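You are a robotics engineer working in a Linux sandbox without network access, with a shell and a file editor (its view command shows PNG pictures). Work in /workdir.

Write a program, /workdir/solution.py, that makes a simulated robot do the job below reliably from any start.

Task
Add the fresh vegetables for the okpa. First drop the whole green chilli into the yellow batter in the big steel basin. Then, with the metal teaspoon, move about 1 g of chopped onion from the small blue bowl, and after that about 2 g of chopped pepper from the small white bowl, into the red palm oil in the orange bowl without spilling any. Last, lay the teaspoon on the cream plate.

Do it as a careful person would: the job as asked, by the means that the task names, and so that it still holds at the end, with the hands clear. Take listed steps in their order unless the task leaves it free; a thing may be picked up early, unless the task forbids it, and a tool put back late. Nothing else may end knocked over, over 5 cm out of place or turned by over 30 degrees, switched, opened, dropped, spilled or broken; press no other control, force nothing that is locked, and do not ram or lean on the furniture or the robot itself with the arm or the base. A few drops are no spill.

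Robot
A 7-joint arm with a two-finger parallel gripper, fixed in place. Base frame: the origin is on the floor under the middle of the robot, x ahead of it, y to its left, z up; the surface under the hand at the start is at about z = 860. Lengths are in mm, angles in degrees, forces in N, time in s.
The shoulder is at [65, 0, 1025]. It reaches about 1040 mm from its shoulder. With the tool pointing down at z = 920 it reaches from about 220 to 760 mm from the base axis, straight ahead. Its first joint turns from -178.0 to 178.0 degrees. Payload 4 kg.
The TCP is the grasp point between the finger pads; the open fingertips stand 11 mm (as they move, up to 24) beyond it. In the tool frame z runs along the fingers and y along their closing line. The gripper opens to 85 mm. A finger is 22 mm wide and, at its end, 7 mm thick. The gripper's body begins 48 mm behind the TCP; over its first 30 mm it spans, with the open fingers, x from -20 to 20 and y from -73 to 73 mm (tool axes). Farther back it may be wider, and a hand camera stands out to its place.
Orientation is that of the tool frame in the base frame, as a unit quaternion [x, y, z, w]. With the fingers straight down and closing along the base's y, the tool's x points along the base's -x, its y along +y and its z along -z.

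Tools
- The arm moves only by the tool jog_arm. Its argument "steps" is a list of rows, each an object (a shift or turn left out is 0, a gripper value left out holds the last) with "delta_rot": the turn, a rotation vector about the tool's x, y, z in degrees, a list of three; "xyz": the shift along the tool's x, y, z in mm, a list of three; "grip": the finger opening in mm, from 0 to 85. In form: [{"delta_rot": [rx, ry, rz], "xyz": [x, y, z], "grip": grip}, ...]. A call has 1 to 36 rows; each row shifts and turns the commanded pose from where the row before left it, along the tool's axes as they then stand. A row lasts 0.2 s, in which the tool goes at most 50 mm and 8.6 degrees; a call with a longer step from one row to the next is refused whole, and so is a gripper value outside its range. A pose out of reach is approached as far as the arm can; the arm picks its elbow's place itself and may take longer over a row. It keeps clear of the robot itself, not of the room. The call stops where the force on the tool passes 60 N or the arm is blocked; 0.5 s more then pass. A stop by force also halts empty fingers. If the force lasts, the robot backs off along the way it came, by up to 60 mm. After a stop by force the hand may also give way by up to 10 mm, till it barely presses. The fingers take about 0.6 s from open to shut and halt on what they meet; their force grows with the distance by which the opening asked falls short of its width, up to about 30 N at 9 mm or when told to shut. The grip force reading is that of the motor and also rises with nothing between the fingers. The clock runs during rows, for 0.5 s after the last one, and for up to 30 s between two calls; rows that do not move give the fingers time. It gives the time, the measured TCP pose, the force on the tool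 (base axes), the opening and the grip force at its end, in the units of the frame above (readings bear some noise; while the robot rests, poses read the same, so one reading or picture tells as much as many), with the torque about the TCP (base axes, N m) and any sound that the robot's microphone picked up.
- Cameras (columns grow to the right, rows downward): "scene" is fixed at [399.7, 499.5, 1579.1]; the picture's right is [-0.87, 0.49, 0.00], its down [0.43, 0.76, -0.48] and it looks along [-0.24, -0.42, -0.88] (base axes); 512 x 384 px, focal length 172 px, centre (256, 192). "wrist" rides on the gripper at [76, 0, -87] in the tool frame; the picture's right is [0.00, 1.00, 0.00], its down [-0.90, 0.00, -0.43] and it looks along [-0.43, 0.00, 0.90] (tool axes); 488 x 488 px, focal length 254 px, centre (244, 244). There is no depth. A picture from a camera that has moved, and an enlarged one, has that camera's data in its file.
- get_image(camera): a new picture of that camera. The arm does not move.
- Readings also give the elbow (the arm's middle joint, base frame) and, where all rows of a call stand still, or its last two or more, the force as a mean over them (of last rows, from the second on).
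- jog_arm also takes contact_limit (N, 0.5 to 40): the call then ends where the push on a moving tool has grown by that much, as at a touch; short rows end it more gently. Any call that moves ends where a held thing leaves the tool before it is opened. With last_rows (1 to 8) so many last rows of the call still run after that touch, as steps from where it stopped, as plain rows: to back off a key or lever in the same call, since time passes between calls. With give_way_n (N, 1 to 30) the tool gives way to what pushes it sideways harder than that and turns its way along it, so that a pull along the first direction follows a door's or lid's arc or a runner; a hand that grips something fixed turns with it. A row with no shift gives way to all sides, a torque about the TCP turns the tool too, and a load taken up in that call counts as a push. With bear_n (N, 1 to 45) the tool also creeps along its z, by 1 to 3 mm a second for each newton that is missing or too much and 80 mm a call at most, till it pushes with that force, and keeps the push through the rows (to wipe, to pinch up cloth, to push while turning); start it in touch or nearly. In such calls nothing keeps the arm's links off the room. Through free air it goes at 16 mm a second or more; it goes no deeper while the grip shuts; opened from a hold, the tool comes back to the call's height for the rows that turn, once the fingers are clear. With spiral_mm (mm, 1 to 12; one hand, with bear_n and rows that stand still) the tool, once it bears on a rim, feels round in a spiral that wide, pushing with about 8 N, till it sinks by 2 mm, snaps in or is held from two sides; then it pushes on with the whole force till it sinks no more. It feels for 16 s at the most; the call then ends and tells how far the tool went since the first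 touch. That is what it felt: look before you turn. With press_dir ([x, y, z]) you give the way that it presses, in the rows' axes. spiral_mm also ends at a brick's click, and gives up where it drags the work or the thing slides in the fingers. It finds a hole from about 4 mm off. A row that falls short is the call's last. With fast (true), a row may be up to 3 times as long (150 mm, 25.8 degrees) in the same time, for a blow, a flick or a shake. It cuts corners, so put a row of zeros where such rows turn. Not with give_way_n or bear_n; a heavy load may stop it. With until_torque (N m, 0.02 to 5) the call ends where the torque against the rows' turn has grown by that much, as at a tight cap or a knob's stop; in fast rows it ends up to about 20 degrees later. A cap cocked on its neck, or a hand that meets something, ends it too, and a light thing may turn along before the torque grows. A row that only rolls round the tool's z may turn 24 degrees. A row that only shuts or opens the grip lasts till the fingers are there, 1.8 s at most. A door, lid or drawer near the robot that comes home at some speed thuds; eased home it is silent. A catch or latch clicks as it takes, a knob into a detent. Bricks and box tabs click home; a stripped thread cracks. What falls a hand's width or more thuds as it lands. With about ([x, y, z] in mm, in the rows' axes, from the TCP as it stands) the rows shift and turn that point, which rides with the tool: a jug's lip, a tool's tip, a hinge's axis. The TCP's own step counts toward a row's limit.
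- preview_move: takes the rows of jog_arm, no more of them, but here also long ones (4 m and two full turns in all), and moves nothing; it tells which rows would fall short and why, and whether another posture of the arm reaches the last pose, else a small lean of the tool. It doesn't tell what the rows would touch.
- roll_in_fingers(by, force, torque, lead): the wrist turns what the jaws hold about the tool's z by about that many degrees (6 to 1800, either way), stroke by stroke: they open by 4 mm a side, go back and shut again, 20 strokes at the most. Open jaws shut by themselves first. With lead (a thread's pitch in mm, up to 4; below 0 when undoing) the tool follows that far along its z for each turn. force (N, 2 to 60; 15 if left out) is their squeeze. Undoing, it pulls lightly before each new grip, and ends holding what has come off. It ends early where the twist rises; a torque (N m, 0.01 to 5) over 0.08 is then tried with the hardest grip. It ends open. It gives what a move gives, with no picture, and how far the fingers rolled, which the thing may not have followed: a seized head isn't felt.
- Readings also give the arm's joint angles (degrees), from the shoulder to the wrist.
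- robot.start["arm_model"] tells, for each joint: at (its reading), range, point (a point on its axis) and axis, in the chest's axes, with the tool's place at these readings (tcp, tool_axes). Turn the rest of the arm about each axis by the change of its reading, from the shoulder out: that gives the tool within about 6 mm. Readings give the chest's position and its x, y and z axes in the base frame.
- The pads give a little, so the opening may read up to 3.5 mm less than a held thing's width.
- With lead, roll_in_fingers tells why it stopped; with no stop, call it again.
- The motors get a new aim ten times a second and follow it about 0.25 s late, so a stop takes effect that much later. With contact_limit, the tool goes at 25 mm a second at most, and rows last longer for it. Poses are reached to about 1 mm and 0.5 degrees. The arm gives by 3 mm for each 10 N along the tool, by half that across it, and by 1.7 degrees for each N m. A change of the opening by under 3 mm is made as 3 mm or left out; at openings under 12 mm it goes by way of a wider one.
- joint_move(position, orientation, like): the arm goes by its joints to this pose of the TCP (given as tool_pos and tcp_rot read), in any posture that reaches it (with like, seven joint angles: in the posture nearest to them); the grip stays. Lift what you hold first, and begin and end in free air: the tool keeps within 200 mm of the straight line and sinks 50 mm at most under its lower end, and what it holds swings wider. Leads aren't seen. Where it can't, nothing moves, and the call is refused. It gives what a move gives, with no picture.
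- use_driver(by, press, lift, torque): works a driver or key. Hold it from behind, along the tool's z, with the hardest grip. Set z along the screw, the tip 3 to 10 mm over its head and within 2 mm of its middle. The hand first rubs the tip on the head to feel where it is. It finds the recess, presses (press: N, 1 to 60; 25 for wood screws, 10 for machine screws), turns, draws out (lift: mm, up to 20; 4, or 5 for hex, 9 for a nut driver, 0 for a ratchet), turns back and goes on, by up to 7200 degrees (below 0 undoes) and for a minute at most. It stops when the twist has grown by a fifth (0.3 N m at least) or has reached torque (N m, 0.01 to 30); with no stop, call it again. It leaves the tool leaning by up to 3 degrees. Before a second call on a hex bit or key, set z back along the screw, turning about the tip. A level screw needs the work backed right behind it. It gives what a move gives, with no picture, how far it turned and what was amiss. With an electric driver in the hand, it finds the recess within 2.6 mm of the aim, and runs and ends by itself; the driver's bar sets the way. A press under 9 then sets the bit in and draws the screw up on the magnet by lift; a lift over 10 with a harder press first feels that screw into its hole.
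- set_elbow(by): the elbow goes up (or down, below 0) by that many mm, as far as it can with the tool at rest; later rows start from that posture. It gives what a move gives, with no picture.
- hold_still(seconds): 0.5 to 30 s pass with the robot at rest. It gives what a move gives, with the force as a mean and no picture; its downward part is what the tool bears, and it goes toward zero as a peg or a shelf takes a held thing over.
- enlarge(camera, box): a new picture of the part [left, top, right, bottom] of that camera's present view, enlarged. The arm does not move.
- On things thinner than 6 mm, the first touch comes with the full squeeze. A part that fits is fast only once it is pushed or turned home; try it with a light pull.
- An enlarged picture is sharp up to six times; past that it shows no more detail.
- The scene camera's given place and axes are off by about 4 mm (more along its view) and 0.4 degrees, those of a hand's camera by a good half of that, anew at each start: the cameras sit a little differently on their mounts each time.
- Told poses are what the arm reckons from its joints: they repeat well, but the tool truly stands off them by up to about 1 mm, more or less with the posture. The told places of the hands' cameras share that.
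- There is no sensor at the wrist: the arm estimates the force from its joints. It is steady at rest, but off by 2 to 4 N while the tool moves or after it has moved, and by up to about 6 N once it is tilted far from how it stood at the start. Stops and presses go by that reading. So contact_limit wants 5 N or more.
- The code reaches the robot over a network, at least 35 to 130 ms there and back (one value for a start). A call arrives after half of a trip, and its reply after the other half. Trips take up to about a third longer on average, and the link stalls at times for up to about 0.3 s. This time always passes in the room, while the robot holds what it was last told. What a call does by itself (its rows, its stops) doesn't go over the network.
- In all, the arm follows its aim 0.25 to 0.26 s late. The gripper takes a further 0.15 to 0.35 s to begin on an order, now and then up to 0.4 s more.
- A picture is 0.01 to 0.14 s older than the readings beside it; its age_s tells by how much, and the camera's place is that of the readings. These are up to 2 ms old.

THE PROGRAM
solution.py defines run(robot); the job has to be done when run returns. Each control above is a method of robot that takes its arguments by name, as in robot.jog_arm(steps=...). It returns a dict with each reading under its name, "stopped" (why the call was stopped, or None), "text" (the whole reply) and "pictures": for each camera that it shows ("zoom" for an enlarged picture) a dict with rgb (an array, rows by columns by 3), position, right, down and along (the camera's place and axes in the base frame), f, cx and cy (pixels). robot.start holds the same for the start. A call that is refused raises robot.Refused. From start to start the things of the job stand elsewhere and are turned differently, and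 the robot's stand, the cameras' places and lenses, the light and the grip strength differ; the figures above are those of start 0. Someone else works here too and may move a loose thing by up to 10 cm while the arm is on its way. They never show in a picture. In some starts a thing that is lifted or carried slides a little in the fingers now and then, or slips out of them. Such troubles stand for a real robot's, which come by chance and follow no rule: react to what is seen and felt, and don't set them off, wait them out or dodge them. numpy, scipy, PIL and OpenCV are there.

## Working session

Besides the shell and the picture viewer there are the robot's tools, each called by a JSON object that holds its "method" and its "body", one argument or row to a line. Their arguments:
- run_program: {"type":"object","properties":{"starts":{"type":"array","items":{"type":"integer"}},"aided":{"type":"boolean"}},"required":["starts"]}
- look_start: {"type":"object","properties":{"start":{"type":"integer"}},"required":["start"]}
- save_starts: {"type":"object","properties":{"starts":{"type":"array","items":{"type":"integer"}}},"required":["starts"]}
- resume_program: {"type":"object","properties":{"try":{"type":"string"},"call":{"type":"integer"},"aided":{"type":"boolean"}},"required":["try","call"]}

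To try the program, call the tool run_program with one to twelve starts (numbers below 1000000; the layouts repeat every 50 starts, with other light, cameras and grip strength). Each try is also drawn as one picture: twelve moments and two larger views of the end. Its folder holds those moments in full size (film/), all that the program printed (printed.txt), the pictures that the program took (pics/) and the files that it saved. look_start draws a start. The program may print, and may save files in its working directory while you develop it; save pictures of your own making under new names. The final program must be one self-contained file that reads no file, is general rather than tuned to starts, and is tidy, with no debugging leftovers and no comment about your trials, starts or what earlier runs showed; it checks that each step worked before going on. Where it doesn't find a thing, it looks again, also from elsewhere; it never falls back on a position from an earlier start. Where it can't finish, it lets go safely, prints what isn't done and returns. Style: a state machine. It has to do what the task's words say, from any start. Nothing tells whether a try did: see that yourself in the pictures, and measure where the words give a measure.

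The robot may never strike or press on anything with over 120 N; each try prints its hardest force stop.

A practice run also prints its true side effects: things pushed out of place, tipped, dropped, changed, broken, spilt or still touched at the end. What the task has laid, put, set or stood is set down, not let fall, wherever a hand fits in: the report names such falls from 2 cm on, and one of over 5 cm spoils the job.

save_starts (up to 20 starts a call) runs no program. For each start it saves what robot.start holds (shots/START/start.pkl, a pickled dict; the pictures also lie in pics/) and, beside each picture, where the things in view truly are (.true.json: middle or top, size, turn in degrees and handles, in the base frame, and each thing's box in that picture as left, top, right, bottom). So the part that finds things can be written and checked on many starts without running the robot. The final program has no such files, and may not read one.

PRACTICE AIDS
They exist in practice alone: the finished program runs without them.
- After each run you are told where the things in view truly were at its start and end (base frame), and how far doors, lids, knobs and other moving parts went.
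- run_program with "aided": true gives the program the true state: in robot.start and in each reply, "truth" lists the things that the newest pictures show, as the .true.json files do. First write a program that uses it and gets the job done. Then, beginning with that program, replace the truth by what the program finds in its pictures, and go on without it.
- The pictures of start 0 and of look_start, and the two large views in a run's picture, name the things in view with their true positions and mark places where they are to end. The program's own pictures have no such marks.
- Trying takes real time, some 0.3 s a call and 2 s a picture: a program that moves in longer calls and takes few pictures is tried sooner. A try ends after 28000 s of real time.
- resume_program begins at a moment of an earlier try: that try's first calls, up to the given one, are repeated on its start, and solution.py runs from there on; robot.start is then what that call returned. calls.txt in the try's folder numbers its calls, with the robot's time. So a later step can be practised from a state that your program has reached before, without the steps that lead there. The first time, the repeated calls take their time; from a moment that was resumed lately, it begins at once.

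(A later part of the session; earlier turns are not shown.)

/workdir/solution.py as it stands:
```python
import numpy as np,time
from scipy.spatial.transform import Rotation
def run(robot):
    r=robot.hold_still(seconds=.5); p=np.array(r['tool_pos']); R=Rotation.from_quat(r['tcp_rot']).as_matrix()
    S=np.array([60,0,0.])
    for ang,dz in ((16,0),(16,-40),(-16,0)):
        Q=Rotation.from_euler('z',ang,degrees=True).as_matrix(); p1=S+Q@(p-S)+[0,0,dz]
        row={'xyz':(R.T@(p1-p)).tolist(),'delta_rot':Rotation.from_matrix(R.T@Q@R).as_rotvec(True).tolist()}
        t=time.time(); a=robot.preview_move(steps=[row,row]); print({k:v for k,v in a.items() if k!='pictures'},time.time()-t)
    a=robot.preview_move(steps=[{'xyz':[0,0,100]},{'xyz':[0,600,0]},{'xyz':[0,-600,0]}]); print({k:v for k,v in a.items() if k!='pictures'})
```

```bash
cd /workdir && ls && ls src dev runs && wc -l src/* && cat src/a_geometry.py src/b_things.py
```

```text
dev
pics
runs
shots
solution.py
src
start0
dev:
base.py
build.sh
c1.py
c2.py
c3.py
cnt.py
e5.py
exp1.py
exp2.py
exp3.py
exp4.py
hooks.py
kin.py
lib.py
load.py
m.png
m2.png
mont.py
ov0.png
ov1.png
ov2.png
overview.py
p1.py
p2.py
rect.py
t1.py
t2.py
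t3.py
t4.py
t5.py
t6.py
t7.py
t8.py

runs:
002_start1
004_start0
005_start0
006_start0
007_start0
008_start0
009_start0
010_start0
011_start0
011_start4
011_start9
012_start0
012_start4
012_start9
013_start0
013_start1
013_start2
013_start3
013_start5
013_start6
013_start7
013_start8
014_start0
014_start1
014_start4
014_start5
014_start6
015_start0
016_start2
017_start2
017_start3
017_start7
017_start9
018_start2
018_start3
019_start1
019_start13
019_start17
019_start18
019_start19
019_start21
019_start24
019_start26
019_start27
019_start3
019_start30
019_start8
020_start1
021_start13
021_start17
021_start18
021_start19
021_start24
021_start27
021_start3
021_start30
021_start8
022_start24

src:
a_geometry.py
b_things.py
c_vision.py
f_arm.py
   93 src/a_geometry.py
   42 src/b_things.py
  216 src/c_vision.py
  179 src/f_arm.py
  530 total
import base64
from collections import namedtuple

import cv2
import numpy as np
from scipy.optimize import minimize
from scipy.spatial.transform import Rotation

TABLE = 860.0
UP = np.array([0.0, 0.0, 1.0])
TCP = np.zeros(3)


# ---------------------------------------------------------------- geometry

def heading(yaw):
    """Level unit vector(s) at a yaw in degrees."""
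    yaw = np.radians(yaw)
    return np.stack([np.cos(yaw), np.sin(yaw), np.zeros_like(yaw)], -1)


def bearing(vector):
    return np.degrees(np.arctan2(vector[..., 1], vector[..., 0]))


def wrap(angle):
    return (angle + 180) % 360 - 180


def ramp(x, low, high):
    return np.clip((x - low) / (high - low), 0, 1)


def above(place, height):
    """The point that lies height over the table at a place."""
    return np.array([place[0], place[1], TABLE + height])


def apart(a, b):
    return np.hypot(a[..., 0] - b[..., 0], a[..., 1] - b[..., 1])


def circle(radius, height, count):
    return radius * heading(np.arange(count) * 360 / count) + height * UP


def lattice(*axes):
    """Every combination of the values on the axes, one a row."""
    return np.stack(np.meshgrid(*axes, indexing="ij"), -1).reshape(-1, len(axes)).astype(float)


def turn(yaw, pitch=0.0, roll=0.0):
    angles = np.stack(np.broadcast_arrays(yaw, pitch, roll), -1)
    return Rotation.from_euler("ZYX", angles, degrees=True).as_matrix()


class Pose(namedtuple("Pose", "p yaw lean roll")):
    """A tool pose. The camera's side faces yaw, and lean tips the fingers that way."""

    @property
    def axes(self):
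        return turn(self.yaw, -self.lean, 180 + self.roll)

    def point(self, local):
        return self.p + self.axes @ local

    def raised(self, by):
        return self._replace(p=self.p + by * UP)


def placing(local, world, yaw, lean=0.0, roll=0.0):
    """The pose that brings a point of the tool's frame to a point of the room."""
    return Pose(world - Pose(TCP, yaw, lean, roll).point(local), yaw, lean, roll)


def tipped(local, world, yaw, lean, toward, angle):
    """As placing, with the fingers tipped by a further angle toward a bearing."""
    more = angle * heading(toward - yaw)
    return placing(local, world, yaw, lean + more[0], more[1])


def sweep(start, poses, pivot, mm, deg):
    """Places and axes of the tool in steps along the poses, the pivot going straight."""
    marks = [np.r_[pose.point(pivot), pose[1:]] for pose in (start, *poses)]
    steps = []
    for a, b in zip(marks, marks[1:]):
        shift, angle = np.linalg.norm((b - a)[:3]), np.linalg.norm((b - a)[3:])
        travel = shift + np.radians(angle) * np.linalg.norm(pivot)
        count = int(max(shift / mm, angle / deg, travel / 48)) + 1
        steps.append(np.linspace(a, b, count + 1)[1:])
    steps = np.vstack(steps)
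    axes = turn(steps[:, 3], -steps[:, 4], 180 + steps[:, 5])
    return steps[:, :3] - axes @ pivot, axes


# ---------------------------------------------------------------- the things

Tint = namedtuple("Tint", "hue spread saturation")
YELLOW, ORANGE, RED = Tint(47, 12, 0.5), Tint(38, 13, 0.45), Tint(2, 20, 0.4)
BLUE, PURPLE, GREEN = Tint(212, 22, 0.35), Tint(305, 45, 0.13), Tint(105, 35, 0.35)
PALE = None

# wall: radius and height of the inner wall from floor to rim; fill: those of the contents.
Dish = namedtuple("Dish", "name wall wall_tint fill fill_tint")
SMALL_WALL = ((30, 3.5), (39.5, 10), (44, 16), (50.5, 30), (57, 49))
BASIN = Dish("steel basin", ((105, 3), (138, 92), (150, 100)), YELLOW, (110, 45), YELLOW)
BLUE_BOWL = Dish("blue bowl", SMALL_WALL, BLUE, (38, 15), PURPLE)
WHITE_BOWL = Dish("white bowl", SMALL_WALL, PALE, (38, 15), RED)
OIL_BOWL = Dish("orange bowl", ((28, 3), (62, 28), (93, 67)), ORANGE, (40, 15), RED)
PLATE = Dish("cream plate", ((55, 3.5), (75, 22), (100, 38)), PALE, (55, 4), PALE)
DISHES = (BASIN, BLUE_BOWL, WHITE_BOWL, OIL_BOWL, PLATE)

CHILLI_HEIGHT = 7.0

# The teaspoon at rest: place along it, half width and height of its edge.
SPOON_EDGE = np.array([
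    (-70, 0, 1.5), (-69, 2.6, 1.5), (-67.5, 3.9, 1.5), (-65, 4.6, 1.5), (-50, 4.4, 2.5),
    (-30, 3.85, 5.5), (-10, 3.1, 9), (10, 2.25, 12.5), (16, 2.1, 13.2), (21, 2.6, 13),
    (24, 3.7, 12.5), (26, 7, 12.2), (28, 9, 12), (31, 11, 11.6), (34, 12.3, 11.2),
    (38, 13.5, 10.7), (42, 14.2, 10.2), (46, 14.2, 9.6), (50, 13.6, 9.1), (54, 12.7, 8.6),
    (58, 11.2, 8.1), (62, 9.1, 7.5), (65, 7.1, 7.2), (68, 4.5, 6.8), (69.4, 3.2, 6.6),
    (69.8, 0, 6.5)])
SPOON_TIP = np.array([69.8, 0, 6.5])
SPOON_HOLLOW = np.array([47.0, 0, 9])


def spoon_outline(step, start=-70):
    """Points round the spoon's edge, closer together on its bowl, and the edge's way at each."""
    pieces = np.linalg.norm(np.diff(SPOON_EDGE, axis=0), axis=1)
    length = np.r_[0, np.cumsum(pieces / np.where(SPOON_EDGE[1:, 0] < 20, 2.5, 1))]
    at = np.arange(step / 3, length[-1], step)
    here, ahead = (np.stack([np.interp(at + d, length, column) for column in SPOON_EDGE.T], -1)
                   for d in (0, 0.3))
    here, way = here[here[:, 0] >= start], (ahead - here)[here[:, 0] >= start]
    return np.vstack([here, here * (1, -1, 1)]), np.vstack([way, way * (1, -1, 1)])
```

```bash
cd /workdir && cat src/c_vision.py src/f_arm.py
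```

```text
# ---------------------------------------------------------------- seeing

def edge_tensor(rgb):
    """Each pixel's edge direction as a vector at twice its angle, of length 1 if it is clear."""
    image = cv2.GaussianBlur(np.sqrt(rgb.astype(np.float32) + 6), (0, 0), 0.8)
    image -= 0.5 * cv2.GaussianBlur(image, (0, 0), 4)
    gx, gy = (cv2.Sobel(image, -1, *order) / 8 for order in ((1, 0), (0, 1)))
    xx, yy, xy = (gx * gx).mean(-1), (gy * gy).mean(-1), (gx * gy).mean(-1)
    weight = np.sqrt((xx + yy) / (xx + yy + 0.03)) / (xx + yy + 0.003)
    return np.dstack([yy - xx, -2 * xy]) * weight[..., None]


class View:
    """A picture with its camera's geometry. The hand hides the foot of a wrist picture."""

    def __init__(self, picture, wrist=False, shift=0.0):
        self.rgb = np.ascontiguousarray(picture["rgb"])
        self.eye = np.array(picture["position"], float) + shift
        self.axes = np.array([picture[key] for key in ("right", "down", "along")], float)
        self.f = picture["f"]
        self.centre = np.array([picture["cx"], picture["cy"]])
        self.size = np.array(self.rgb.shape[1::-1], float)
        if wrist:
            self.size[1] = min(self.size[1], self.centre[1] + 0.1 * self.f)
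        smooth = cv2.GaussianBlur(self.rgb.astype(np.float32), (0, 0), 0.7)
        self.hsv = cv2.cvtColor(smooth, cv2.COLOR_RGB2HSV)
        self.tensors = {}

    def pixels(self, points):
        local = (points - self.eye) @ self.axes.T
        return self.centre + self.f * local[..., :2] / np.maximum(local[..., 2:], 1e-3)

    def rays(self, pixels):
        rays = np.c_[pixels - self.centre, np.full(len(pixels), self.f)] @ self.axes
        return rays / np.linalg.norm(rays, axis=1, keepdims=True)

    def sees(self, points):
        pixels = self.pixels(points)
        return np.all((pixels > 1) & (pixels < self.size - 1), -1)

    def scale(self, point):
        """Pixels to the mm at a point."""
        return self.f / np.linalg.norm(point - self.eye)

    def sample(self, image, points):
        grid = (self.pixels(points) - 0.5).astype(np.float32)
        return np.concatenate([cv2.remap(image, grid[i:i + 30000], None, cv2.INTER_LINEAR)
                               for i in range(0, len(grid), 30000)])

    def tinted(self, tint):
        hue, saturation, value = np.moveaxis(self.hsv, -1, 0)
        return (ramp(abs(wrap(hue - tint.hue)), 1.3 * tint.spread, 0.7 * tint.spread)
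                * ramp(saturation, tint.saturation - 0.07, tint.saturation + 0.07)
                * ramp(value, 15, 35))

    def edges(self, points, ways, blur):
        """How well an edge runs through each point along its way, from -1 to 1."""
        blur = max(0.7, round(blur, 1))
        if blur not in self.tensors:
            self.tensors[blur] = cv2.GaussianBlur(edge_tensor(self.rgb), (0, 0), blur)
        way = self.pixels(points + ways) - self.pixels(points)
        dx, dy = way[..., 0], way[..., 1]
        tensor = self.sample(self.tensors[blur], points)
        return ((tensor[..., 0] * (dx * dx - dy * dy) + tensor[..., 1] * 2 * dx * dy)
                / (dx * dx + dy * dy + 1e-9))


def climb(score, start, steps):
    """The nearby parameters at which score, which takes them in rows, is highest."""
    simplex = start + np.vstack([0 * np.array(steps), np.diag(steps)])
    best = minimize(lambda q: -score(q[None])[0], start, method="Nelder-Mead",
                    options=dict(initial_simplex=simplex, xatol=0.03, fatol=1e-4))
    return best.x, -best.fun


def dish_likeness(view, dish, places):
    """How much the colours at each place look like the dish, and how much of it is in view."""
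    (rim, top), (fill, level) = dish.wall[-1], dish.fill
    radii, heights = np.array(dish.wall).T
    side = 0.86 * rim
    rings = (circle(side, np.interp(side, radii, heights), 16),
             np.vstack([circle(0.75 * fill, level, 10), circle(0.35 * fill, level, 4)]),
             circle(rim + 12, top, 16))
    rings = [places[:, None] + ring for ring in rings]
    seen = [view.sees(ring) for ring in rings]
    value = np.ascontiguousarray(view.hsv[..., 2])
    ground = np.where(seen[2], view.sample(value, rings[2]), np.inf)
    ground = np.sort(ground, 1)[np.arange(len(places)), seen[2].sum(1) // 3][:, None]

    def share(tint, k):
        if tint is PALE:
            dull = ramp(view.hsv[..., 1], 0.42, 0.3)
            match = ramp(view.sample(value, rings[k]) / (ground + 3), 1.25, 1.8) \
                * view.sample(dull, rings[k])
        else:
            match = view.sample(view.tinted(tint), rings[k])
        return (match * seen[k]).sum(1) / np.maximum(seen[k].sum(1), 1)

    likeness = (share(dish.wall_tint, 0) * np.sqrt(share(dish.fill_tint, 1))
                * (1 - share(dish.wall_tint, 2)))
    return likeness, np.min([part.mean(1) for part in seen], 0)


def dish_places(views, dish, places, count=1):
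    """The places that look most like the dish in all the views together, with their scores."""
    total, weight = np.zeros(len(places)), np.full(len(places), 0.1)
    for view in views:
        near = view.sees(places + 20 * UP)
        if near.any():
            likeness, seen = dish_likeness(view, dish, places[near])
            total[near] += likeness * seen ** 2
            weight[near] += seen ** 2
    score, found = total / weight, []
    for _ in range(count):
        best = np.argmax(score)
        found.append((places[best], score[best]))
        score = np.where(apart(places, places[best]) < 100, 0, score)
    return found


def fit_rim(view, dish, place):
    """The dish's place from the edge of its rim, and how well that edge shows."""
    rim, top = dish.wall[-1]
    spokes = circle(1, 0, 120)
    ways = np.cross(UP, spokes)

    def score(q, blur):
        points = (place + top * UP + (q * (1, 1, 0))[:, None]
                  + (rim + np.clip(q[:, 2], -4, 4))[:, None, None] * spokes)
        return view.edges(points, ways, blur * view.scale(place)).mean(1)

    span = np.arange(-18, 19, 1.5)
    tries = lattice(span, span, (-1.5, 1))
    q = tries[np.argmax(score(tries, 1.0))]
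    q, quality = climb(lambda q: score(q, 0.5), q, (1, 1, 1))
    return place + q * (1, 1, 0), quality


def find_chillies(view):
    """Each green patch of the chilli's shape, as (misfit, place, yaw)."""
    mask = (view.tinted(GREEN) > 0.3).astype(np.uint8)
    mask = cv2.morphologyEx(mask, cv2.MORPH_CLOSE, np.ones((3, 3)))
    count, labels, stats, _ = cv2.connectedComponentsWithStats(mask)
    found = []
    for label in range(1, count):
        if stats[label, cv2.CC_STAT_AREA] < 12:
            continue
        rays = view.rays(np.argwhere(labels == label)[:, ::-1] + 0.5)
        if rays[:, 2].max() > -0.3:
            continue
        points = view.eye + rays * (TABLE + CHILLI_HEIGHT - view.eye[2]) / rays[:, 2:]
        spread, axes = np.linalg.eigh(np.cov(points[:, :2].T))
        width, length = 3.5 * np.sqrt(np.maximum(spread, 1e-3))
        misfit = np.hypot(np.log(length / 55) / 0.35, np.log(width / 13) / 0.6)
        if misfit < 1 and length > 2.4 * width:
            found.append((misfit, above(points.mean(0), 0), bearing(axes[:, 1])))
    return found


def spoon_score(view, outline, origins, axes, blur):
    """How well the spoon's outline shows, for each of its poses."""
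    points, ways = (np.einsum("nij,kj->nki", axes, part) for part in outline)
    return view.edges(origins[:, None] + points, ways, blur * view.scale(origins[0])).mean(1)


def spoon_guesses(view, places, count):
    """Places and yaws, in the area of the given places, where the spoon may lie."""
    places = places[view.sees(places)]
    if not len(places):
        return []
    cell = 2.0
    xs, ys = (np.arange(low - 80, high + 80, cell)
              for low, high in zip(places.min(0)[:2], places.max(0)[:2]))
    ground = lattice(xs, ys, [TABLE + 9]).reshape(len(xs), len(ys), 3)
    plan, seen = view.sample(view.rgb, ground), view.sees(ground)
    light = np.log(plan.min(-1).astype(np.float32) + 20)
    shine = np.clip(light - cv2.GaussianBlur(light, (0, 0), 9), -0.3, 0.3)
    layers = np.dstack([cv2.GaussianBlur(edge_tensor(plan), (0, 0), 0.7), shine])
    layers = cv2.split(layers * cv2.erode(seen.astype(np.float32), np.ones((7, 7)))[..., None])
    points, ways = spoon_outline(2)
    flanks = points + 7 * np.sign(points) * (0, 1, 0)
    best, yaws = np.full(seen.shape, -1.0), np.zeros(seen.shape)
    for yaw in np.arange(0, 360, 5.0):
        edge, flank, middle = (tuple(np.rint(p @ turn(yaw).T / cell + 40).astype(int).T[:2])
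                               for p in (points, flanks, points * (1, 0.4, 1)))
        twice = heading(2 * (90 - yaw - bearing(ways)))
        stamp = np.zeros((81, 81, 3), np.float32)
        np.add.at(stamp, edge, twice)
        np.add.at(stamp, flank, -0.5 * twice)
        np.add.at(stamp, middle, (0, 0, 0.5))
        score = sum(cv2.filter2D(layer, -1, part) for layer, part in zip(layers, cv2.split(stamp)))
        yaws[score > best] = yaw
        best = np.maximum(best, score)
    guesses = []
    for _ in range(count):
        at = np.unravel_index(np.argmax(best), best.shape)
        guesses.append((above(ground[at], 0), yaws[at]))
        best[apart(ground, ground[at]) < 15] = -1
    return guesses


def fit_spoon(view, place, yaw, span=4.0, start=-70, heights=(0,)):
    """The lying spoon's place and yaw near a guess, and how well its outline shows."""
    outline = spoon_outline(2, start)

    def score(q, blur):
        lift = np.clip(q[:, 3], min(heights), max(heights))
        return spoon_score(view, outline, place + np.c_[q[:, :2], lift], turn(yaw + q[:, 2]), blur)

    shifts = np.linspace(-span, span, 9)
    tries = lattice(shifts, shifts, np.arange(-5, 5.1, 1.25), heights)
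    q = tries[np.argmax(score(tries, span / 6))]
    q, quality = climb(lambda q: score(q, 0.3), q, (0.7, 0.7, 0.7, 2))
    return place + (*q[:2], np.clip(q[3], min(heights), max(heights))), yaw + q[2], quality


# ---------------------------------------------------------------- the arm

class Trouble(Exception):
    """A step did not go as it should."""


CAMERA = np.array([76.0, 0, -87])
FINGERTIP = np.array([0.0, 0, 24])
UPPER_ARM, FOREARM, WRIST_TO_TCP = 420.8, 314.4, 309.4

# Balls (x, y, z, radius in the tool's frame) that cover fingers, gripper, camera and wrist.
HAND = np.array(
    [(x, y, 17, 7) for x in (-5, 5) for y in (-6, 6)]
    + [(0, side * y, z, r) for side in (-1, 1)
       for y, z, r in ((8, 0, 13), (18, -22, 18), (35, -50, 22), (42, -75, 24))]
    + [(0, 0, -70, 30), (0, 0, -110, 45), (-52, 0, -105, 22), (82, 0, -100, 25),
       (55, 0, -125, 15), (65, 28, -165, 25), (65, -28, -165, 25), (0, 0, -170, 48),
       (0, 0, -240, 48), (0, 0, -310, 55)], float)


class Arm:
    """Moves the tool through poses and takes pictures. Yaw is kept unwrapped, like joint 7."""

    def __init__(self, robot):
        self.robot = robot
        start = robot.start
        self.shoulder = np.array(start["arm_model"]["point"][0]) * (1, 1, 0) \
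            + start["chest position"]
        self.lens = start["pictures"]["wrist"]
        self.camera_error = np.zeros(3)
        self.read(start, self.azimuth(np.array(start["tool_pos"])) + start["joint angles"][6])
        self.lens_axes = View(self.lens).axes @ self.pose.axes
        self.lens_place = (View(self.lens).eye - self.pose.p) @ self.pose.axes

    def read(self, reply, yaw_near):
        yaw, pitch, roll = Rotation.from_quat(reply["tcp_rot"]).as_euler("ZYX", degrees=True)
        self.pose = Pose(np.array(reply["tool_pos"], float), yaw_near + wrap(yaw - yaw_near),
                         -pitch, wrap(roll - 180))
        self.width = reply["grip_width"]

    def azimuth(self, place):
        return bearing(place - self.shoulder)

    def radius(self, place):
        return apart(place, self.shoulder)

    def yaw_at(self, place, yaw):
        """The yaw unwrapped so that joint 7 can give it at a place."""
        return self.azimuth(place) + wrap(yaw - self.azimuth(place))

    def move(self, *poses, pivot=TCP, mm=40, deg=8, **limits):
        places, axes = sweep(self.pose, poses, pivot, mm, deg)
        places, axes = np.vstack([self.pose.p, places]), np.vstack([[self.pose.axes], axes])
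        shifts = np.einsum("nji,nj->ni", axes[:-1], np.diff(places, axis=0))
        turns = Rotation.from_matrix(axes[:-1].transpose(0, 2, 1) @ axes[1:]).as_rotvec(True)
        yaws = np.unwrap(bearing(axes[:, :, 0]), period=360)
        yaws += self.pose.yaw - yaws[0]
        rows = [{"xyz": s.tolist(), "delta_rot": t.tolist()} for s, t in zip(shifts, turns)]
        for part in np.array_split(np.arange(len(rows)), -(-len(rows) // 36)):
            reply = self.robot.jog_arm(steps=[rows[i] for i in part], **limits)
            self.read(reply, (yaws[part[0]] + yaws[part[-1] + 1]) / 2)
            if reply["stopped"]:
                raise Trouble(reply["stopped"])
            if np.linalg.norm(self.pose.p - places[part[-1] + 1]) > 12:
                raise Trouble("the arm fell short of its aim")

    def grip(self, opening):
        self.read(self.robot.jog_arm(steps=[{"grip": opening}] * 2), self.pose.yaw)

    def straighten(self):
        """Bring the elbow upright, from where every joint has room both ways."""
        azimuth = self.azimuth(self.pose.p)
        twist = 90 * np.sign(self.pose.yaw - azimuth)
        goal = Pose(above(self.shoulder + 380 * heading(azimuth), 330), azimuth + twist, 0, 0)
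        try:
            self.read(self.robot.joint_move(
                position=goal.p.tolist(),
                orientation=Rotation.from_matrix(goal.axes).as_quat().tolist(),
                like=[float(x) for x in (azimuth, 10, 0, 70, 0, 100, twist)]), goal.yaw)
        except self.robot.Refused:
            self.move(goal)

    def way_to(self, goal, start=None):
        """Poses that lead to the goal on an arc round the shoulder."""
        start = start or self.pose
        a, b = (np.r_[self.azimuth(pose.p), self.radius(pose.p), pose.p[2], pose[1:]]
                for pose in (start, goal))
        marks = np.linspace(a, b, int(abs(b[0] - a[0]) / 15) + 2)[1:]
        return [Pose(self.shoulder * (1, 1, 0) + radius * heading(azimuth) + z * UP, *angles)
                for azimuth, radius, z, *angles in marks]

    def reach_margin(self, places, axes):
        """Roughly how many degrees the joints have to spare along a path."""
        wrist = places - WRIST_TO_TCP * axes[:, :, 2] - self.shoulder
        span = np.linalg.norm(wrist, axis=1, keepdims=True)
        out = wrist / span
        up = UP - out * out[:, 2:]
        up /= np.linalg.norm(up, axis=1, keepdims=True)
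        foot = (span ** 2 + UPPER_ARM ** 2 - FOREARM ** 2) / (2 * span)
        forearm = wrist - out * foot - up * np.sqrt(np.maximum(UPPER_ARM ** 2 - foot ** 2, 0))
        elbow = (span[:, 0] ** 2 - UPPER_ARM ** 2 - FOREARM ** 2) / (2 * UPPER_ARM * FOREARM)
        bend = (forearm * axes[:, :, 2]).sum(1) / np.linalg.norm(forearm, axis=1)
        elbow, bend = np.degrees(np.arccos(np.clip([elbow, bend], -1, 1)))
        return np.min([(730 - span[:, 0]) / 2, 145 - elbow, 117 - bend,
                       (apart(wrist, TCP) - 120) / 4])

    def look(self, at=None, half=40):
        """A wrist picture, enlarged to half mm round a point if one is given."""
        shift = self.pose.axes @ self.camera_error
        if at is None:
            return View(self.robot.get_image(camera="wrist")["pictures"]["wrist"], True, shift)
        local = self.lens_axes @ ((at - self.pose.p) @ self.pose.axes - self.lens_place)
        size = np.array(self.lens["rgb"].shape[1::-1])
        half = int(np.clip(half * self.lens["f"] / local[2], 42, size.min() // 2))
        middle = (self.lens["cx"], self.lens["cy"]) + self.lens["f"] * local[:2] / local[2]
        u, v = (int(x) for x in np.clip(middle, half, size - half))
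        reply = self.robot.enlarge(camera="wrist", box=[u - half, v - half, u + half, v + half])
        return View(reply["pictures"]["zoom"], True, shift)

    def look_from_room(self):
        return View(self.robot.get_image(camera="scene")["pictures"]["scene"])


class Planner:
    """Picks, among ways of doing a step, one that the arm reaches and that touches nothing."""

    def __init__(self, arm):
        self.arm = arm
        self.dishes = {}

    def gap(self, places, axes, balls, target=None):
        """The least room that the balls have along a path, in mm."""
        centres = places[:, None] + np.einsum("nij,kj->nki", axes, balls[:, :3])
        height, size = centres[..., 2] - TABLE, balls[:, 3]
        gaps = [(height - size - 45)[:, balls[:, 2] < -90].min()]
        if target is not None:
            # Tall things stand further back, so the hand stays on this side of its work.
            beyond = self.arm.radius(centres) + size - self.arm.radius(target)
            gaps.append((130 + 0.4 * height - beyond).min())
        for dish, place in self.dishes.items():
            section = np.stack([apart(centres, place), height], -1)
            wall = np.array(dish.wall, float)
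            for a, b in zip(wall, wall[1:]):
                along = np.clip((section - a) @ (b - a) / ((b - a) @ (b - a)), 0, 1)
                off = np.linalg.norm(section - a - along[..., None] * (b - a), axis=-1)
                gaps.append((off - size).min())
        return min(gaps)

    def choose(self, options, target, pivot=TCP, balls=HAND):
        """The best of the (cost, poses) options, the way to the first pose included."""
        best, lowest = None, np.inf
        for cost, poses in sorted(options, key=lambda option: option[0]):
            if cost >= lowest:
                break
            work = sweep(poses[0], poses, pivot, 8, 4)
            way = sweep(self.arm.pose, self.arm.way_to(poses[0]), TCP, 25, 8)
            reach, gap = self.arm.reach_margin(*work), self.gap(*work, balls, target)
            cost += (max(5 - reach, 0) + max(8 - gap, 0)
                     + max(2 - self.arm.reach_margin(*way), 0) + max(10 - self.gap(*way, balls), 0))
            if min(reach, gap) > 0 and cost < lowest:
                best, lowest = poses, cost
        if best is None:
            raise Trouble("no clear way was found")
        return best

    def face(self, place, distance, yaws=None, balls=HAND):
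        """Bring the wrist camera to that distance from a place, as nearly over it as it goes."""
        arm = self.arm
        azimuth = arm.azimuth(place)
        twist = arm.pose.yaw - arm.azimuth(arm.pose.p)
        sight = CAMERA + distance * np.array([-0.21, 0, 0.98])
        if yaws is None:
            yaws = azimuth + np.arange(-150, 151, 30)
        options = [(abs(yaw - azimuth - twist) / 60 + abs(angle) / 8,
                    [tipped(sight, place, yaw, 12, azimuth, angle)])
                   for yaw in yaws for angle in (-24, -12, 0, 8, 16, 24, 32, 40)]
        arm.move(*arm.way_to(self.choose(options, None, balls=balls)[0]))
```

```bash
cd /workdir && cat dev/hooks.py dev/e5.py dev/load.py dev/build.sh dev/p2.py
```

```text
# ================= dev hooks
import pickle as _pk, time as _time
_LOG=open('log.txt','w')
def log(*a): print(*a,file=_LOG,flush=True)
class _Spy:
    def __init__(s,robot):
        s._r=robot; s.start=robot.start; s.Refused=robot.Refused; s.n=0; s.truth={}; s.last=robot.start; s.tag=''; s._t(robot.start)
    def _t(s,r):
        for t in r.get('truth') or []: s.truth[t['name']]=t
    def jog_arm(s,**k):
        r=s._r.jog_arm(**k); s.n+=1; s.last=r
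        y,p,ro=Rotation.from_quat(r['tcp_rot']).as_euler('ZYX',degrees=True)
        log('  #%d t%.1f rows %d'%(s.n,r['t'],len(k['steps'])),np.round(r['tool_pos']).astype(int),'%d %d %d'%(y,-p,wrap(ro-180)),'F',r['contact_force'],'J',np.round(r['joint angles']).astype(int),'w',r['grip_width'],r['stopped'] or '',[x for x in r if 'reach' in x or 'sound' in x or 'heard' in x] or '')
        return r
    def joint_move(s,**k):
        r=s._r.joint_move(**k); s.n+=1; s.last=r; log('  #%d joint_move t%.1f'%(s.n,r['t']),np.round(r['joint angles']).astype(int),r['stopped']); return r
    def _pic(s,r):
        s.n+=1; s._t(r); pic=dict(list(r['pictures'].values())[0]); pic.pop('rgb')
        _pk.dump(dict(pic=pic,truth=r.get('truth'),p=s.last['tool_pos'],q=s.last['tcp_rot'],tag=s.tag),open('v%03d.pkl'%s.n,'wb'))
        log('  #%d picture'%s.n,s.tag); return r
    def get_image(s,**k): return s._pic(s._r.get_image(**k))
    def enlarge(s,**k): return s._pic(s._r.enlarge(**k))
    def __getattr__(s,n): return getattr(s._r,n)
def run(robot):
  try:
    robot=_Spy(robot); a=Arm(robot); pl=Planner(a); sv=View(robot.start['pictures']['scene'])
    g=np.arange(-1050,1051,15.); P=lattice(g,g,[TABLE]); P=P[(a.radius(P)>150)&(a.radius(P)<1050)]
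    F=[dish_places([sv],d,P)[0] for d in DISHES]; az0=np.median([a.azimuth(p) for p,s in F])
    a.straighten()
    rel=90*np.sign(a.pose.yaw-a.azimuth(a.pose.p)); A=az0+np.array([-48,-16,16,48])
    if abs(A[-1]-a.azimuth(a.pose.p))<abs(A[0]-a.azimuth(a.pose.p)): A=A[::-1]
    for az in A:
        pl.face(above(a.shoulder+500*heading(az),0),470,[az+rel]); robot.tag='survey'; a.look()
    for n in ('chilli pepper','teaspoon'):
        t=robot.truth[n]; c=above(t['centre'],7); robot.tag=n
        if n=='teaspoon':
            yaw=a.yaw_at(c,t['yaw']); pl.face(c,235,[yaw]); a.look(); a.look(c,85)
            y2=yaw-90*np.sign(yaw-a.azimuth(c)); pl.face(c,235,[y2]); a.look(c,85)
        else:
            pl.face(c,280); a.look()
  except Trouble as e: print(e)
import glob,pickle,json,time,sys
for _f in sorted(glob.glob('/workdir/src/[a-z]_*.py')): exec(compile(open(_f).read(),_f,'exec'))
def truth(i):
    T={}
    for c in ('scene','wrist'):
        for t in json.load(open(f'/workdir/shots/{i}/pics/000_{c}.true.json'))['things']: T[t['name']]=t
    return T
def start(i): return pickle.load(open(f'/workdir/shots/{i}/start.pkl','rb'))
def shots(run):
    """the pictures of a run: dicts with view, truth, tag, p, R"""
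    out=[]
    pngs=[f for f in sorted(glob.glob(run+'/pics/*.png'),key=lambda f:int(f.split('/')[-1].split('_')[0])) if '/000_' not in f]
    for f,g in zip(pngs,sorted(glob.glob(run+'/v*.pkl'),key=lambda f:int(f.split('/v')[-1][:-4]))):
        d=pickle.load(open(g,'rb')); d['pic']['rgb']=cv2.imread(f)[...,::-1]; d['file']=f; d['n']=int(g.split('/v')[-1][:-4])
        d['view']=View(d['pic'],'scene' not in f); d['T']={t['name']:t for t in d['truth'] or []}
        d['R']=Rotation.from_quat(d['q']).as_matrix(); d['p']=np.array(d['p']); out.append(d)
    return out
#!/bin/bash
cd /workdir; cat src/[a-z]_*.py "$@" > solution.py; python -c "compile(open('solution.py').read(),'s','exec')" && wc -l solution.py
exec(open('/workdir/dev/load.py').read())
g=np.arange(-1050,1051,12.); P=lattice(g,g,[TABLE]); r=apart(P,np.array([60,0])); P=P[(r>150)&(r<1050)]; r=apart(P,np.array([60,0]))
for run in ['runs/020_start1']+sorted(glob.glob('runs/021_*')):
    S=shots(run); T={}
    for d in S: T.update(d['T'])
    V=[d['view'] for d in S if d['tag']=='survey']; i=int(run.split('start')[1]); sv=View(start(i)['pictures']['scene'])
    o=''
    for d in ():
        (p,s),(p2,s2)=dish_places(V+[sv],d,P,2); c=np.array(T[d.name]['centre']); o+=' | %.2f %.2f e%d'%(s,s2,apart(p,c))
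    print(run,end='')
    c=np.array(T['chilli pepper']['centre']); 0 and print('   chilli',[[('%.2f'%m,int(apart(p,c)),int(wrap(2*(y-T['chilli pepper']['yaw']))/2)) for m,p,y in find_chillies(v)] for v in [sv]+[d['view'] for d in S if d['tag']!='teaspoon']])
    c=np.array(T['teaspoon']['centre']); o=''; t=time.time()
    for v in V:
        R=[fit_spoon(v,p,y) for p,y in spoon_guesses(v,P[r<800],4)]
        o+=' ['+' '.join('%.2f%s'%(q,'*' if apart(p,c)<8 and abs(wrap(y-T['teaspoon']['yaw']))<10 else '') for p,y,q in R)+']'
    print('   spoon',o,'%.1f'%(time.time()-t))
```

```bash
cd /workdir && cat dev/lib.py | head -150; cat dev/exp4.py
```

```text
import pickle
from collections import namedtuple
import cv2
import numpy as np
from scipy.spatial.transform import Rotation
UP=np.array([0,0,1.]); TABLE=860.
CAM=np.array([76,0,-87.])
LOG=open('log.txt','w')
def log(*a): print(*a,file=LOG,flush=True)
def heading(yaw): return np.array([np.cos(np.radians(yaw)),np.sin(np.radians(yaw)),0])
def bearing(v): return np.degrees(np.arctan2(v[1],v[0]))
def wrap(a): return (a+180)%360-180
def attitude(yaw,lean=0,roll=0):
    return Rotation.from_euler('ZYX',[yaw,-lean,180+roll],degrees=True).as_matrix()
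class Pose(namedtuple('Pose','p yaw lean roll')):
    @property
    def R(s): return attitude(s.yaw,s.lean,s.roll)
    def point(s,local): return s.p+s.R@local
def placing(local,world,yaw,lean=0,roll=0):
    return Pose(np.asarray(world,float)-attitude(yaw,lean,roll)@local,yaw,lean,roll)
class Arm:
    def __init__(s,robot):
        s.robot=robot; st=robot.start
        s.shoulder=np.array([st['arm_model']['point'][0][0],st['arm_model']['point'][0][1],0])+st['chest position']
        s.pose=None; s.read(st)
    def az(s,p): return bearing(np.asarray(p)-s.shoulder)
    def read(s,r,near=None):
        s.r=r; p=np.array(r['tool_pos'],float)
        yaw,pitch,roll=Rotation.from_quat(r['tcp_rot']).as_euler('ZYX',degrees=True)
        if near is None: near=s.pose.yaw if s.pose else s.az(p)+r['joint angles'][6]
        s.pose=Pose(p,near+wrap(yaw-near),-pitch,wrap(roll-180))
    def rows(s,poses,pivot,mm,deg):
        out=[]; a=s.pose; p,R=a.p,a.R
        for b in poses:
            A,B=a.point(pivot),b.point(pivot); da=np.array(b[1:])-a[1:]
            turn=np.linalg.norm(da)
            n=max(1,int(np.ceil(max(np.linalg.norm(B-A)/mm,turn/deg,(np.linalg.norm(B-A)+np.radians(turn)*np.linalg.norm(pivot))/48))))
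            for t in np.arange(1,n+1)/n:
                q=placing(pivot,A+(B-A)*t,*(a[1:]+da*t)); R1=q.R
                out.append({'xyz':(R.T@(q.p-p)).tolist(),'delta_rot':Rotation.from_matrix(R.T@R1).as_rotvec(degrees=True).tolist()})
                p,R=q.p,R1
            a=b
        return out
    def move(s,*poses,pivot=np.zeros(3),mm=40,deg=8,**k):
        rows=s.rows(poses,pivot,mm,deg)
        for i in range(0,len(rows),36):
            r=s.robot.jog_arm(steps=rows[i:i+36],**k)
            s.read(r,s.pose.yaw+sum(-x['delta_rot'][2] for x in rows[i:i+36]))
            if r['stopped']: log('STOP',r['stopped']); break
        b=poses[-1]
        log('t',r['t'],'go',np.round(b.p),np.round(b[1:]),'err',np.round(s.pose.p-b.p,1),np.round(np.array(s.pose[1:])-b[1:],1),'F',r['contact_force'],'J',r['joint angles'],'w',r['grip_width'])
        return r
    def grip(s,g,n=1):
        r=s.robot.jog_arm(steps=[{'grip':g}]*n); s.read(r); log('grip',g,r['grip_width'],r['gripper_force'],r['contact_force']); return r
    def shifted(s,d): return s.pose._replace(p=s.pose.p+d)
    def near(s,p,yaw):
        az=s.az(p); return az+wrap(yaw-az)
def project(pic,P):
    d=np.asarray(P,float)-pic['position']; z=d@pic['along']
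    return np.stack([pic['cx']+pic['f']*(d@pic['right'])/z, pic['cy']+pic['f']*(d@pic['down'])/z],-1)
def tr(r,n):
    for t in r.get('truth') or []:
        if t['name']==n: return t
def zoomat(robot,u,v,half,name=None,cam='wrist'):
    u=np.clip(u,half,488-half); v=np.clip(v,half,488-half)
    r=robot.enlarge(camera=cam,box=[int(u-half),int(v-half),int(u+half),int(v+half)])
    if name: pickle.dump(r,open(name+'.pkl','wb'))
    return r
def toolpix(b):
    d=b-CAM; z=d@[-.4304,0,.9026]; return 244+253.6*d[1]/z,244+253.6*(d@[-.9026,0,-.4304])/z
def snap(robot,n=None,cam='wrist'):
    r=robot.get_image(camera=cam)
    if n: pickle.dump(r,open(n+'.pkl','wb'))
    return r

HAND=np.array([(5,6,17,7),(-5,6,17,7),(5,-6,17,7),(-5,-6,17,7),(0,8,0,13),(0,-8,0,13),(0,18,-22,18),(0,-18,-22,18),(0,35,-50,22),(0,-35,-50,22),(0,42,-75,24),(0,-42,-75,24),(0,0,-70,30),(0,0,-110,45),(-52,0,-105,22),(82,0,-100,25),(55,0,-125,15),(65,28,-165,25),(65,-28,-165,25),(0,0,-170,48),(0,0,-240,48),(0,0,-310,55)],float)
WALL={'blue bowl':[(33,3),(45,15),(52,30),(57,49)],'white bowl':[(33,3),(45,15),(52,30),(57,49)],'orange bowl':[(28,3),(62,28),(94,67)],'cream plate':[(55,4),(75,22),(101,38)],'steel basin':[(105,0),(140,100),(151,100)]}
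def dense(start,poses,pivot):
    out=[];a=start
    for b in poses:
        A=np.r_[a.point(pivot),a[1:]];B=np.r_[b.point(pivot),b[1:]]
        n=int(max(np.linalg.norm((B-A)[:3])/12,np.abs(B-A)[3:].max()/4))+1
        out.append(A+(B-A)*(np.arange(1,n+1)/n)[:,None]); a=b
    X=np.vstack(out); R=Rotation.from_euler('ZYX',X[:,3:]*[1,-1,1]+[0,0,180],degrees=True).as_matrix()
    return X[:,:3]-R@pivot,R
def reach(S,p,R):
    L1,L2=420.8,314.4
    z=R[:,:,2]; W=p-309.4*z-S; d=np.linalg.norm(W,axis=1); e=W/d[:,None]
    q4=np.degrees(np.arccos(np.clip((d*d-L1*L1-L2*L2)/(2*L1*L2),-1,1)))
    up=UP-e*e[:,2:]; up/=np.linalg.norm(up,axis=1)[:,None]
    al=(d*d+L1*L1-L2*L2)/(2*d); E=e*al[:,None]+up*np.sqrt(np.maximum(L1*L1-al*al,0))[:,None]
    f=W-E; f/=np.linalg.norm(f,axis=1)[:,None]
    q6=np.degrees(np.arccos(np.clip((f*z).sum(1),-1,1)))
    return np.min([(730-d)/2,145-q4,117-q6,(np.hypot(W[:,0],W[:,1])-120)/4])
def clearance(dishes,p,R,balls):
    c=p[:,None]+np.einsum('nij,kj->nki',R,balls[:,:3]); best=1e9
    for name,o in dishes.items():
        q=np.stack([np.linalg.norm(c[...,:2]-o[:2],axis=-1),c[...,2]-TABLE],-1); w=np.array(WALL[name],float)
        for a,b in zip(w[:-1],w[1:]):
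            t=np.clip((q-a)@(b-a)/((b-a)@(b-a)),0,1)
            best=min(best,(np.linalg.norm(q-a-t[...,None]*(b-a),axis=-1)-balls[:,3]).min())
    return best
PATH=np.array([(-20,6,52),(-10,6,48),(0,6,44),(10,6,41),(20,6,38),(28,6.5,34),(33,9,31),(37,12,28),(41,17,25),(44,23,21),(46,30,17),(46,40,12),(44,52,5),(40,70,-5),(25,95,-12)],float)
def pick_truth(robot,a,U=-18,LEAN=12):
    T={t['name']:t for t in robot.start['truth']}
    c=np.array(T['teaspoon']['centre']); yaw=a.near(c,T['teaspoon']['yaw'])
    corner=np.array([-11,0,24.]); a.grip(18)
    while True:
        g=c+heading(yaw)*U; g[2]=860
        a.move(placing(corner,g+UP*150,yaw,LEAN),placing(corner,g+UP*30,yaw,LEAN))
        a.move(placing(corner,g+UP*5,yaw,LEAN))
        t=tr(snap(robot),'teaspoon')
        if t is None:
            a.move(a.shifted(UP*200)); t=tr(snap(robot),'teaspoon')
        if np.linalg.norm(t['centre']-c)<3: break
        c=np.array(t['centre']); yaw=a.near(c,t['yaw']); a.move(a.shifted(UP*100))
    a.move(placing(corner,g+UP*0.7,yaw,LEAN),mm=2); a.grip(0,2)
    c=np.array(tr(snap(robot),'teaspoon')['centre'])
    def loc(u,z):
        b=c+heading(yaw)*u; b[2]=860+z; B=a.pose.R.T@(b-a.pose.p); B[1]=0; return B
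    B,C=loc(70,6.5),loc(48,9)
    balls=np.vstack([HAND]+[[*loc(u,z),4] for u,z in ((-67,1),(-52,1),(-36,4),(10,11))])
    a.move(a.shifted(UP*100))
    return T,B,C,balls,c
def run(robot):
    a=Arm(robot); LEAN=12
    T,B,C,balls,c0=pick_truth(robot,a)
    D={n:np.array(T[n]['centre']) for n in WALL}
    key=int(T['teaspoon']['centre'][0])
    SRC={387:'white bowl',277:'blue bowl',515:'blue bowl',313:'white bowl'}[key]
    def shot(n): return zoomat(robot,*toolpix(C),66,n)
    def best(cands,skip=None,pivot=B):
        sc=[]
        for pref,poses in cands:
            p,R=dense(poses[0],poses,pivot)
            sc.append(min(reach(a.shoulder,p,R)-4,clearance({k:v for k,v in D.items() if k!=skip},p,R,balls)-8,0)*10-pref)
        k=int(np.argmax(sc)); log('best',sc[k]); return cands[k][1]
    shot('empty'); used=[]
    for k,u0 in enumerate([10,0,12,5,0,-10,-10]):
        o=D[SRC]
        def stroke(hy):
            def at(u,z,pitch): return placing(B,[*(o+heading(hy)*u)[:2],860+z],hy,LEAN-pitch)
            p0=np.interp(u0,PATH[:11,0],PATH[:11,2])+6; z0=np.interp(u0+4,PATH[:11,0],PATH[:11,1])
            return [at(0,120,-5),at(u0-8,60,p0+5),at(u0-8,24,p0+3),at(u0+2,z0,p0-3),*[at(*w) for w in PATH if w[0]>u0+4 or w[1]>30],at(22,125,-20),at(22,135,-32)]
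        hs=a.az(o)+np.arange(-160,161,10.)
        P=best([(sum(np.exp(-(wrap(h-u)/35)**2) for u in used)+abs(h-a.pose.yaw)/900,stroke(h)) for h in hs],SRC); hy=P[0].yaw; used.append(hy)
        a.move(*P[:3],pivot=B); a.move(*P[3:-2],pivot=B,mm=7,deg=4); shot('s%d_0'%k)
        a.move(*P[-2:],pivot=B,mm=15,deg=5); shot('s%d_1'%k)
        ce=a.pose.point(C); R=a.pose.R
        def shake(v,n):
            v=np.array(v,float); rows=[{'xyz':(v*s).tolist()} for s in [.5]+[-1,1]*n+[-.5]]
            r=robot.jog_arm(steps=rows); a.read(r)
        a.move(placing(C,ce,hy,LEAN+18),pivot=C)
        shake([0,24,0],3); shot('s%d_2'%k)
        shake([24,0,5],3); shot('s%d_3'%k)
        a.move(placing(C,ce-UP*15,hy,LEAN+8),pivot=C)
        shake([0,40,0],3); shot('s%d_4'%k)
        t=c0+heading(k*51.4)*35+heading(a.az(c0))*25
        def dump(h,z): 
            t[2]=z; return [placing(C,[*t[:2],985],h,LEAN+10),placing(B,t+UP*15,h,LEAN-30),placing(B,t,h,LEAN-45),placing(B,t,h,LEAN-78),placing(B,t+UP*100,h,LEAN)]
        P=best([(abs(h-a.pose.yaw)/300+(z-890)/30,dump(h,z)) for h in a.az(t)+np.arange(-160,161,10.) for z in (890,905,920)])
        a.move(P[0],pivot=B,mm=25); shot('s%d_5'%k)
        a.move(*P[1:4],pivot=B,deg=5); a.move(P[4],pivot=B)
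        hy=a.pose.yaw; t=c0+heading(a.az(c0))*25
        a.move(placing(CAM,t+UP*260-heading(hy)*10+np.cross(UP,heading(hy))*100,hy,LEAN+13),pivot=B)
        pic=snap(robot)['pictures']['wrist']; zoomat(robot,*project(pic,[*t[:2],864]),85,'d%d'%k)
```

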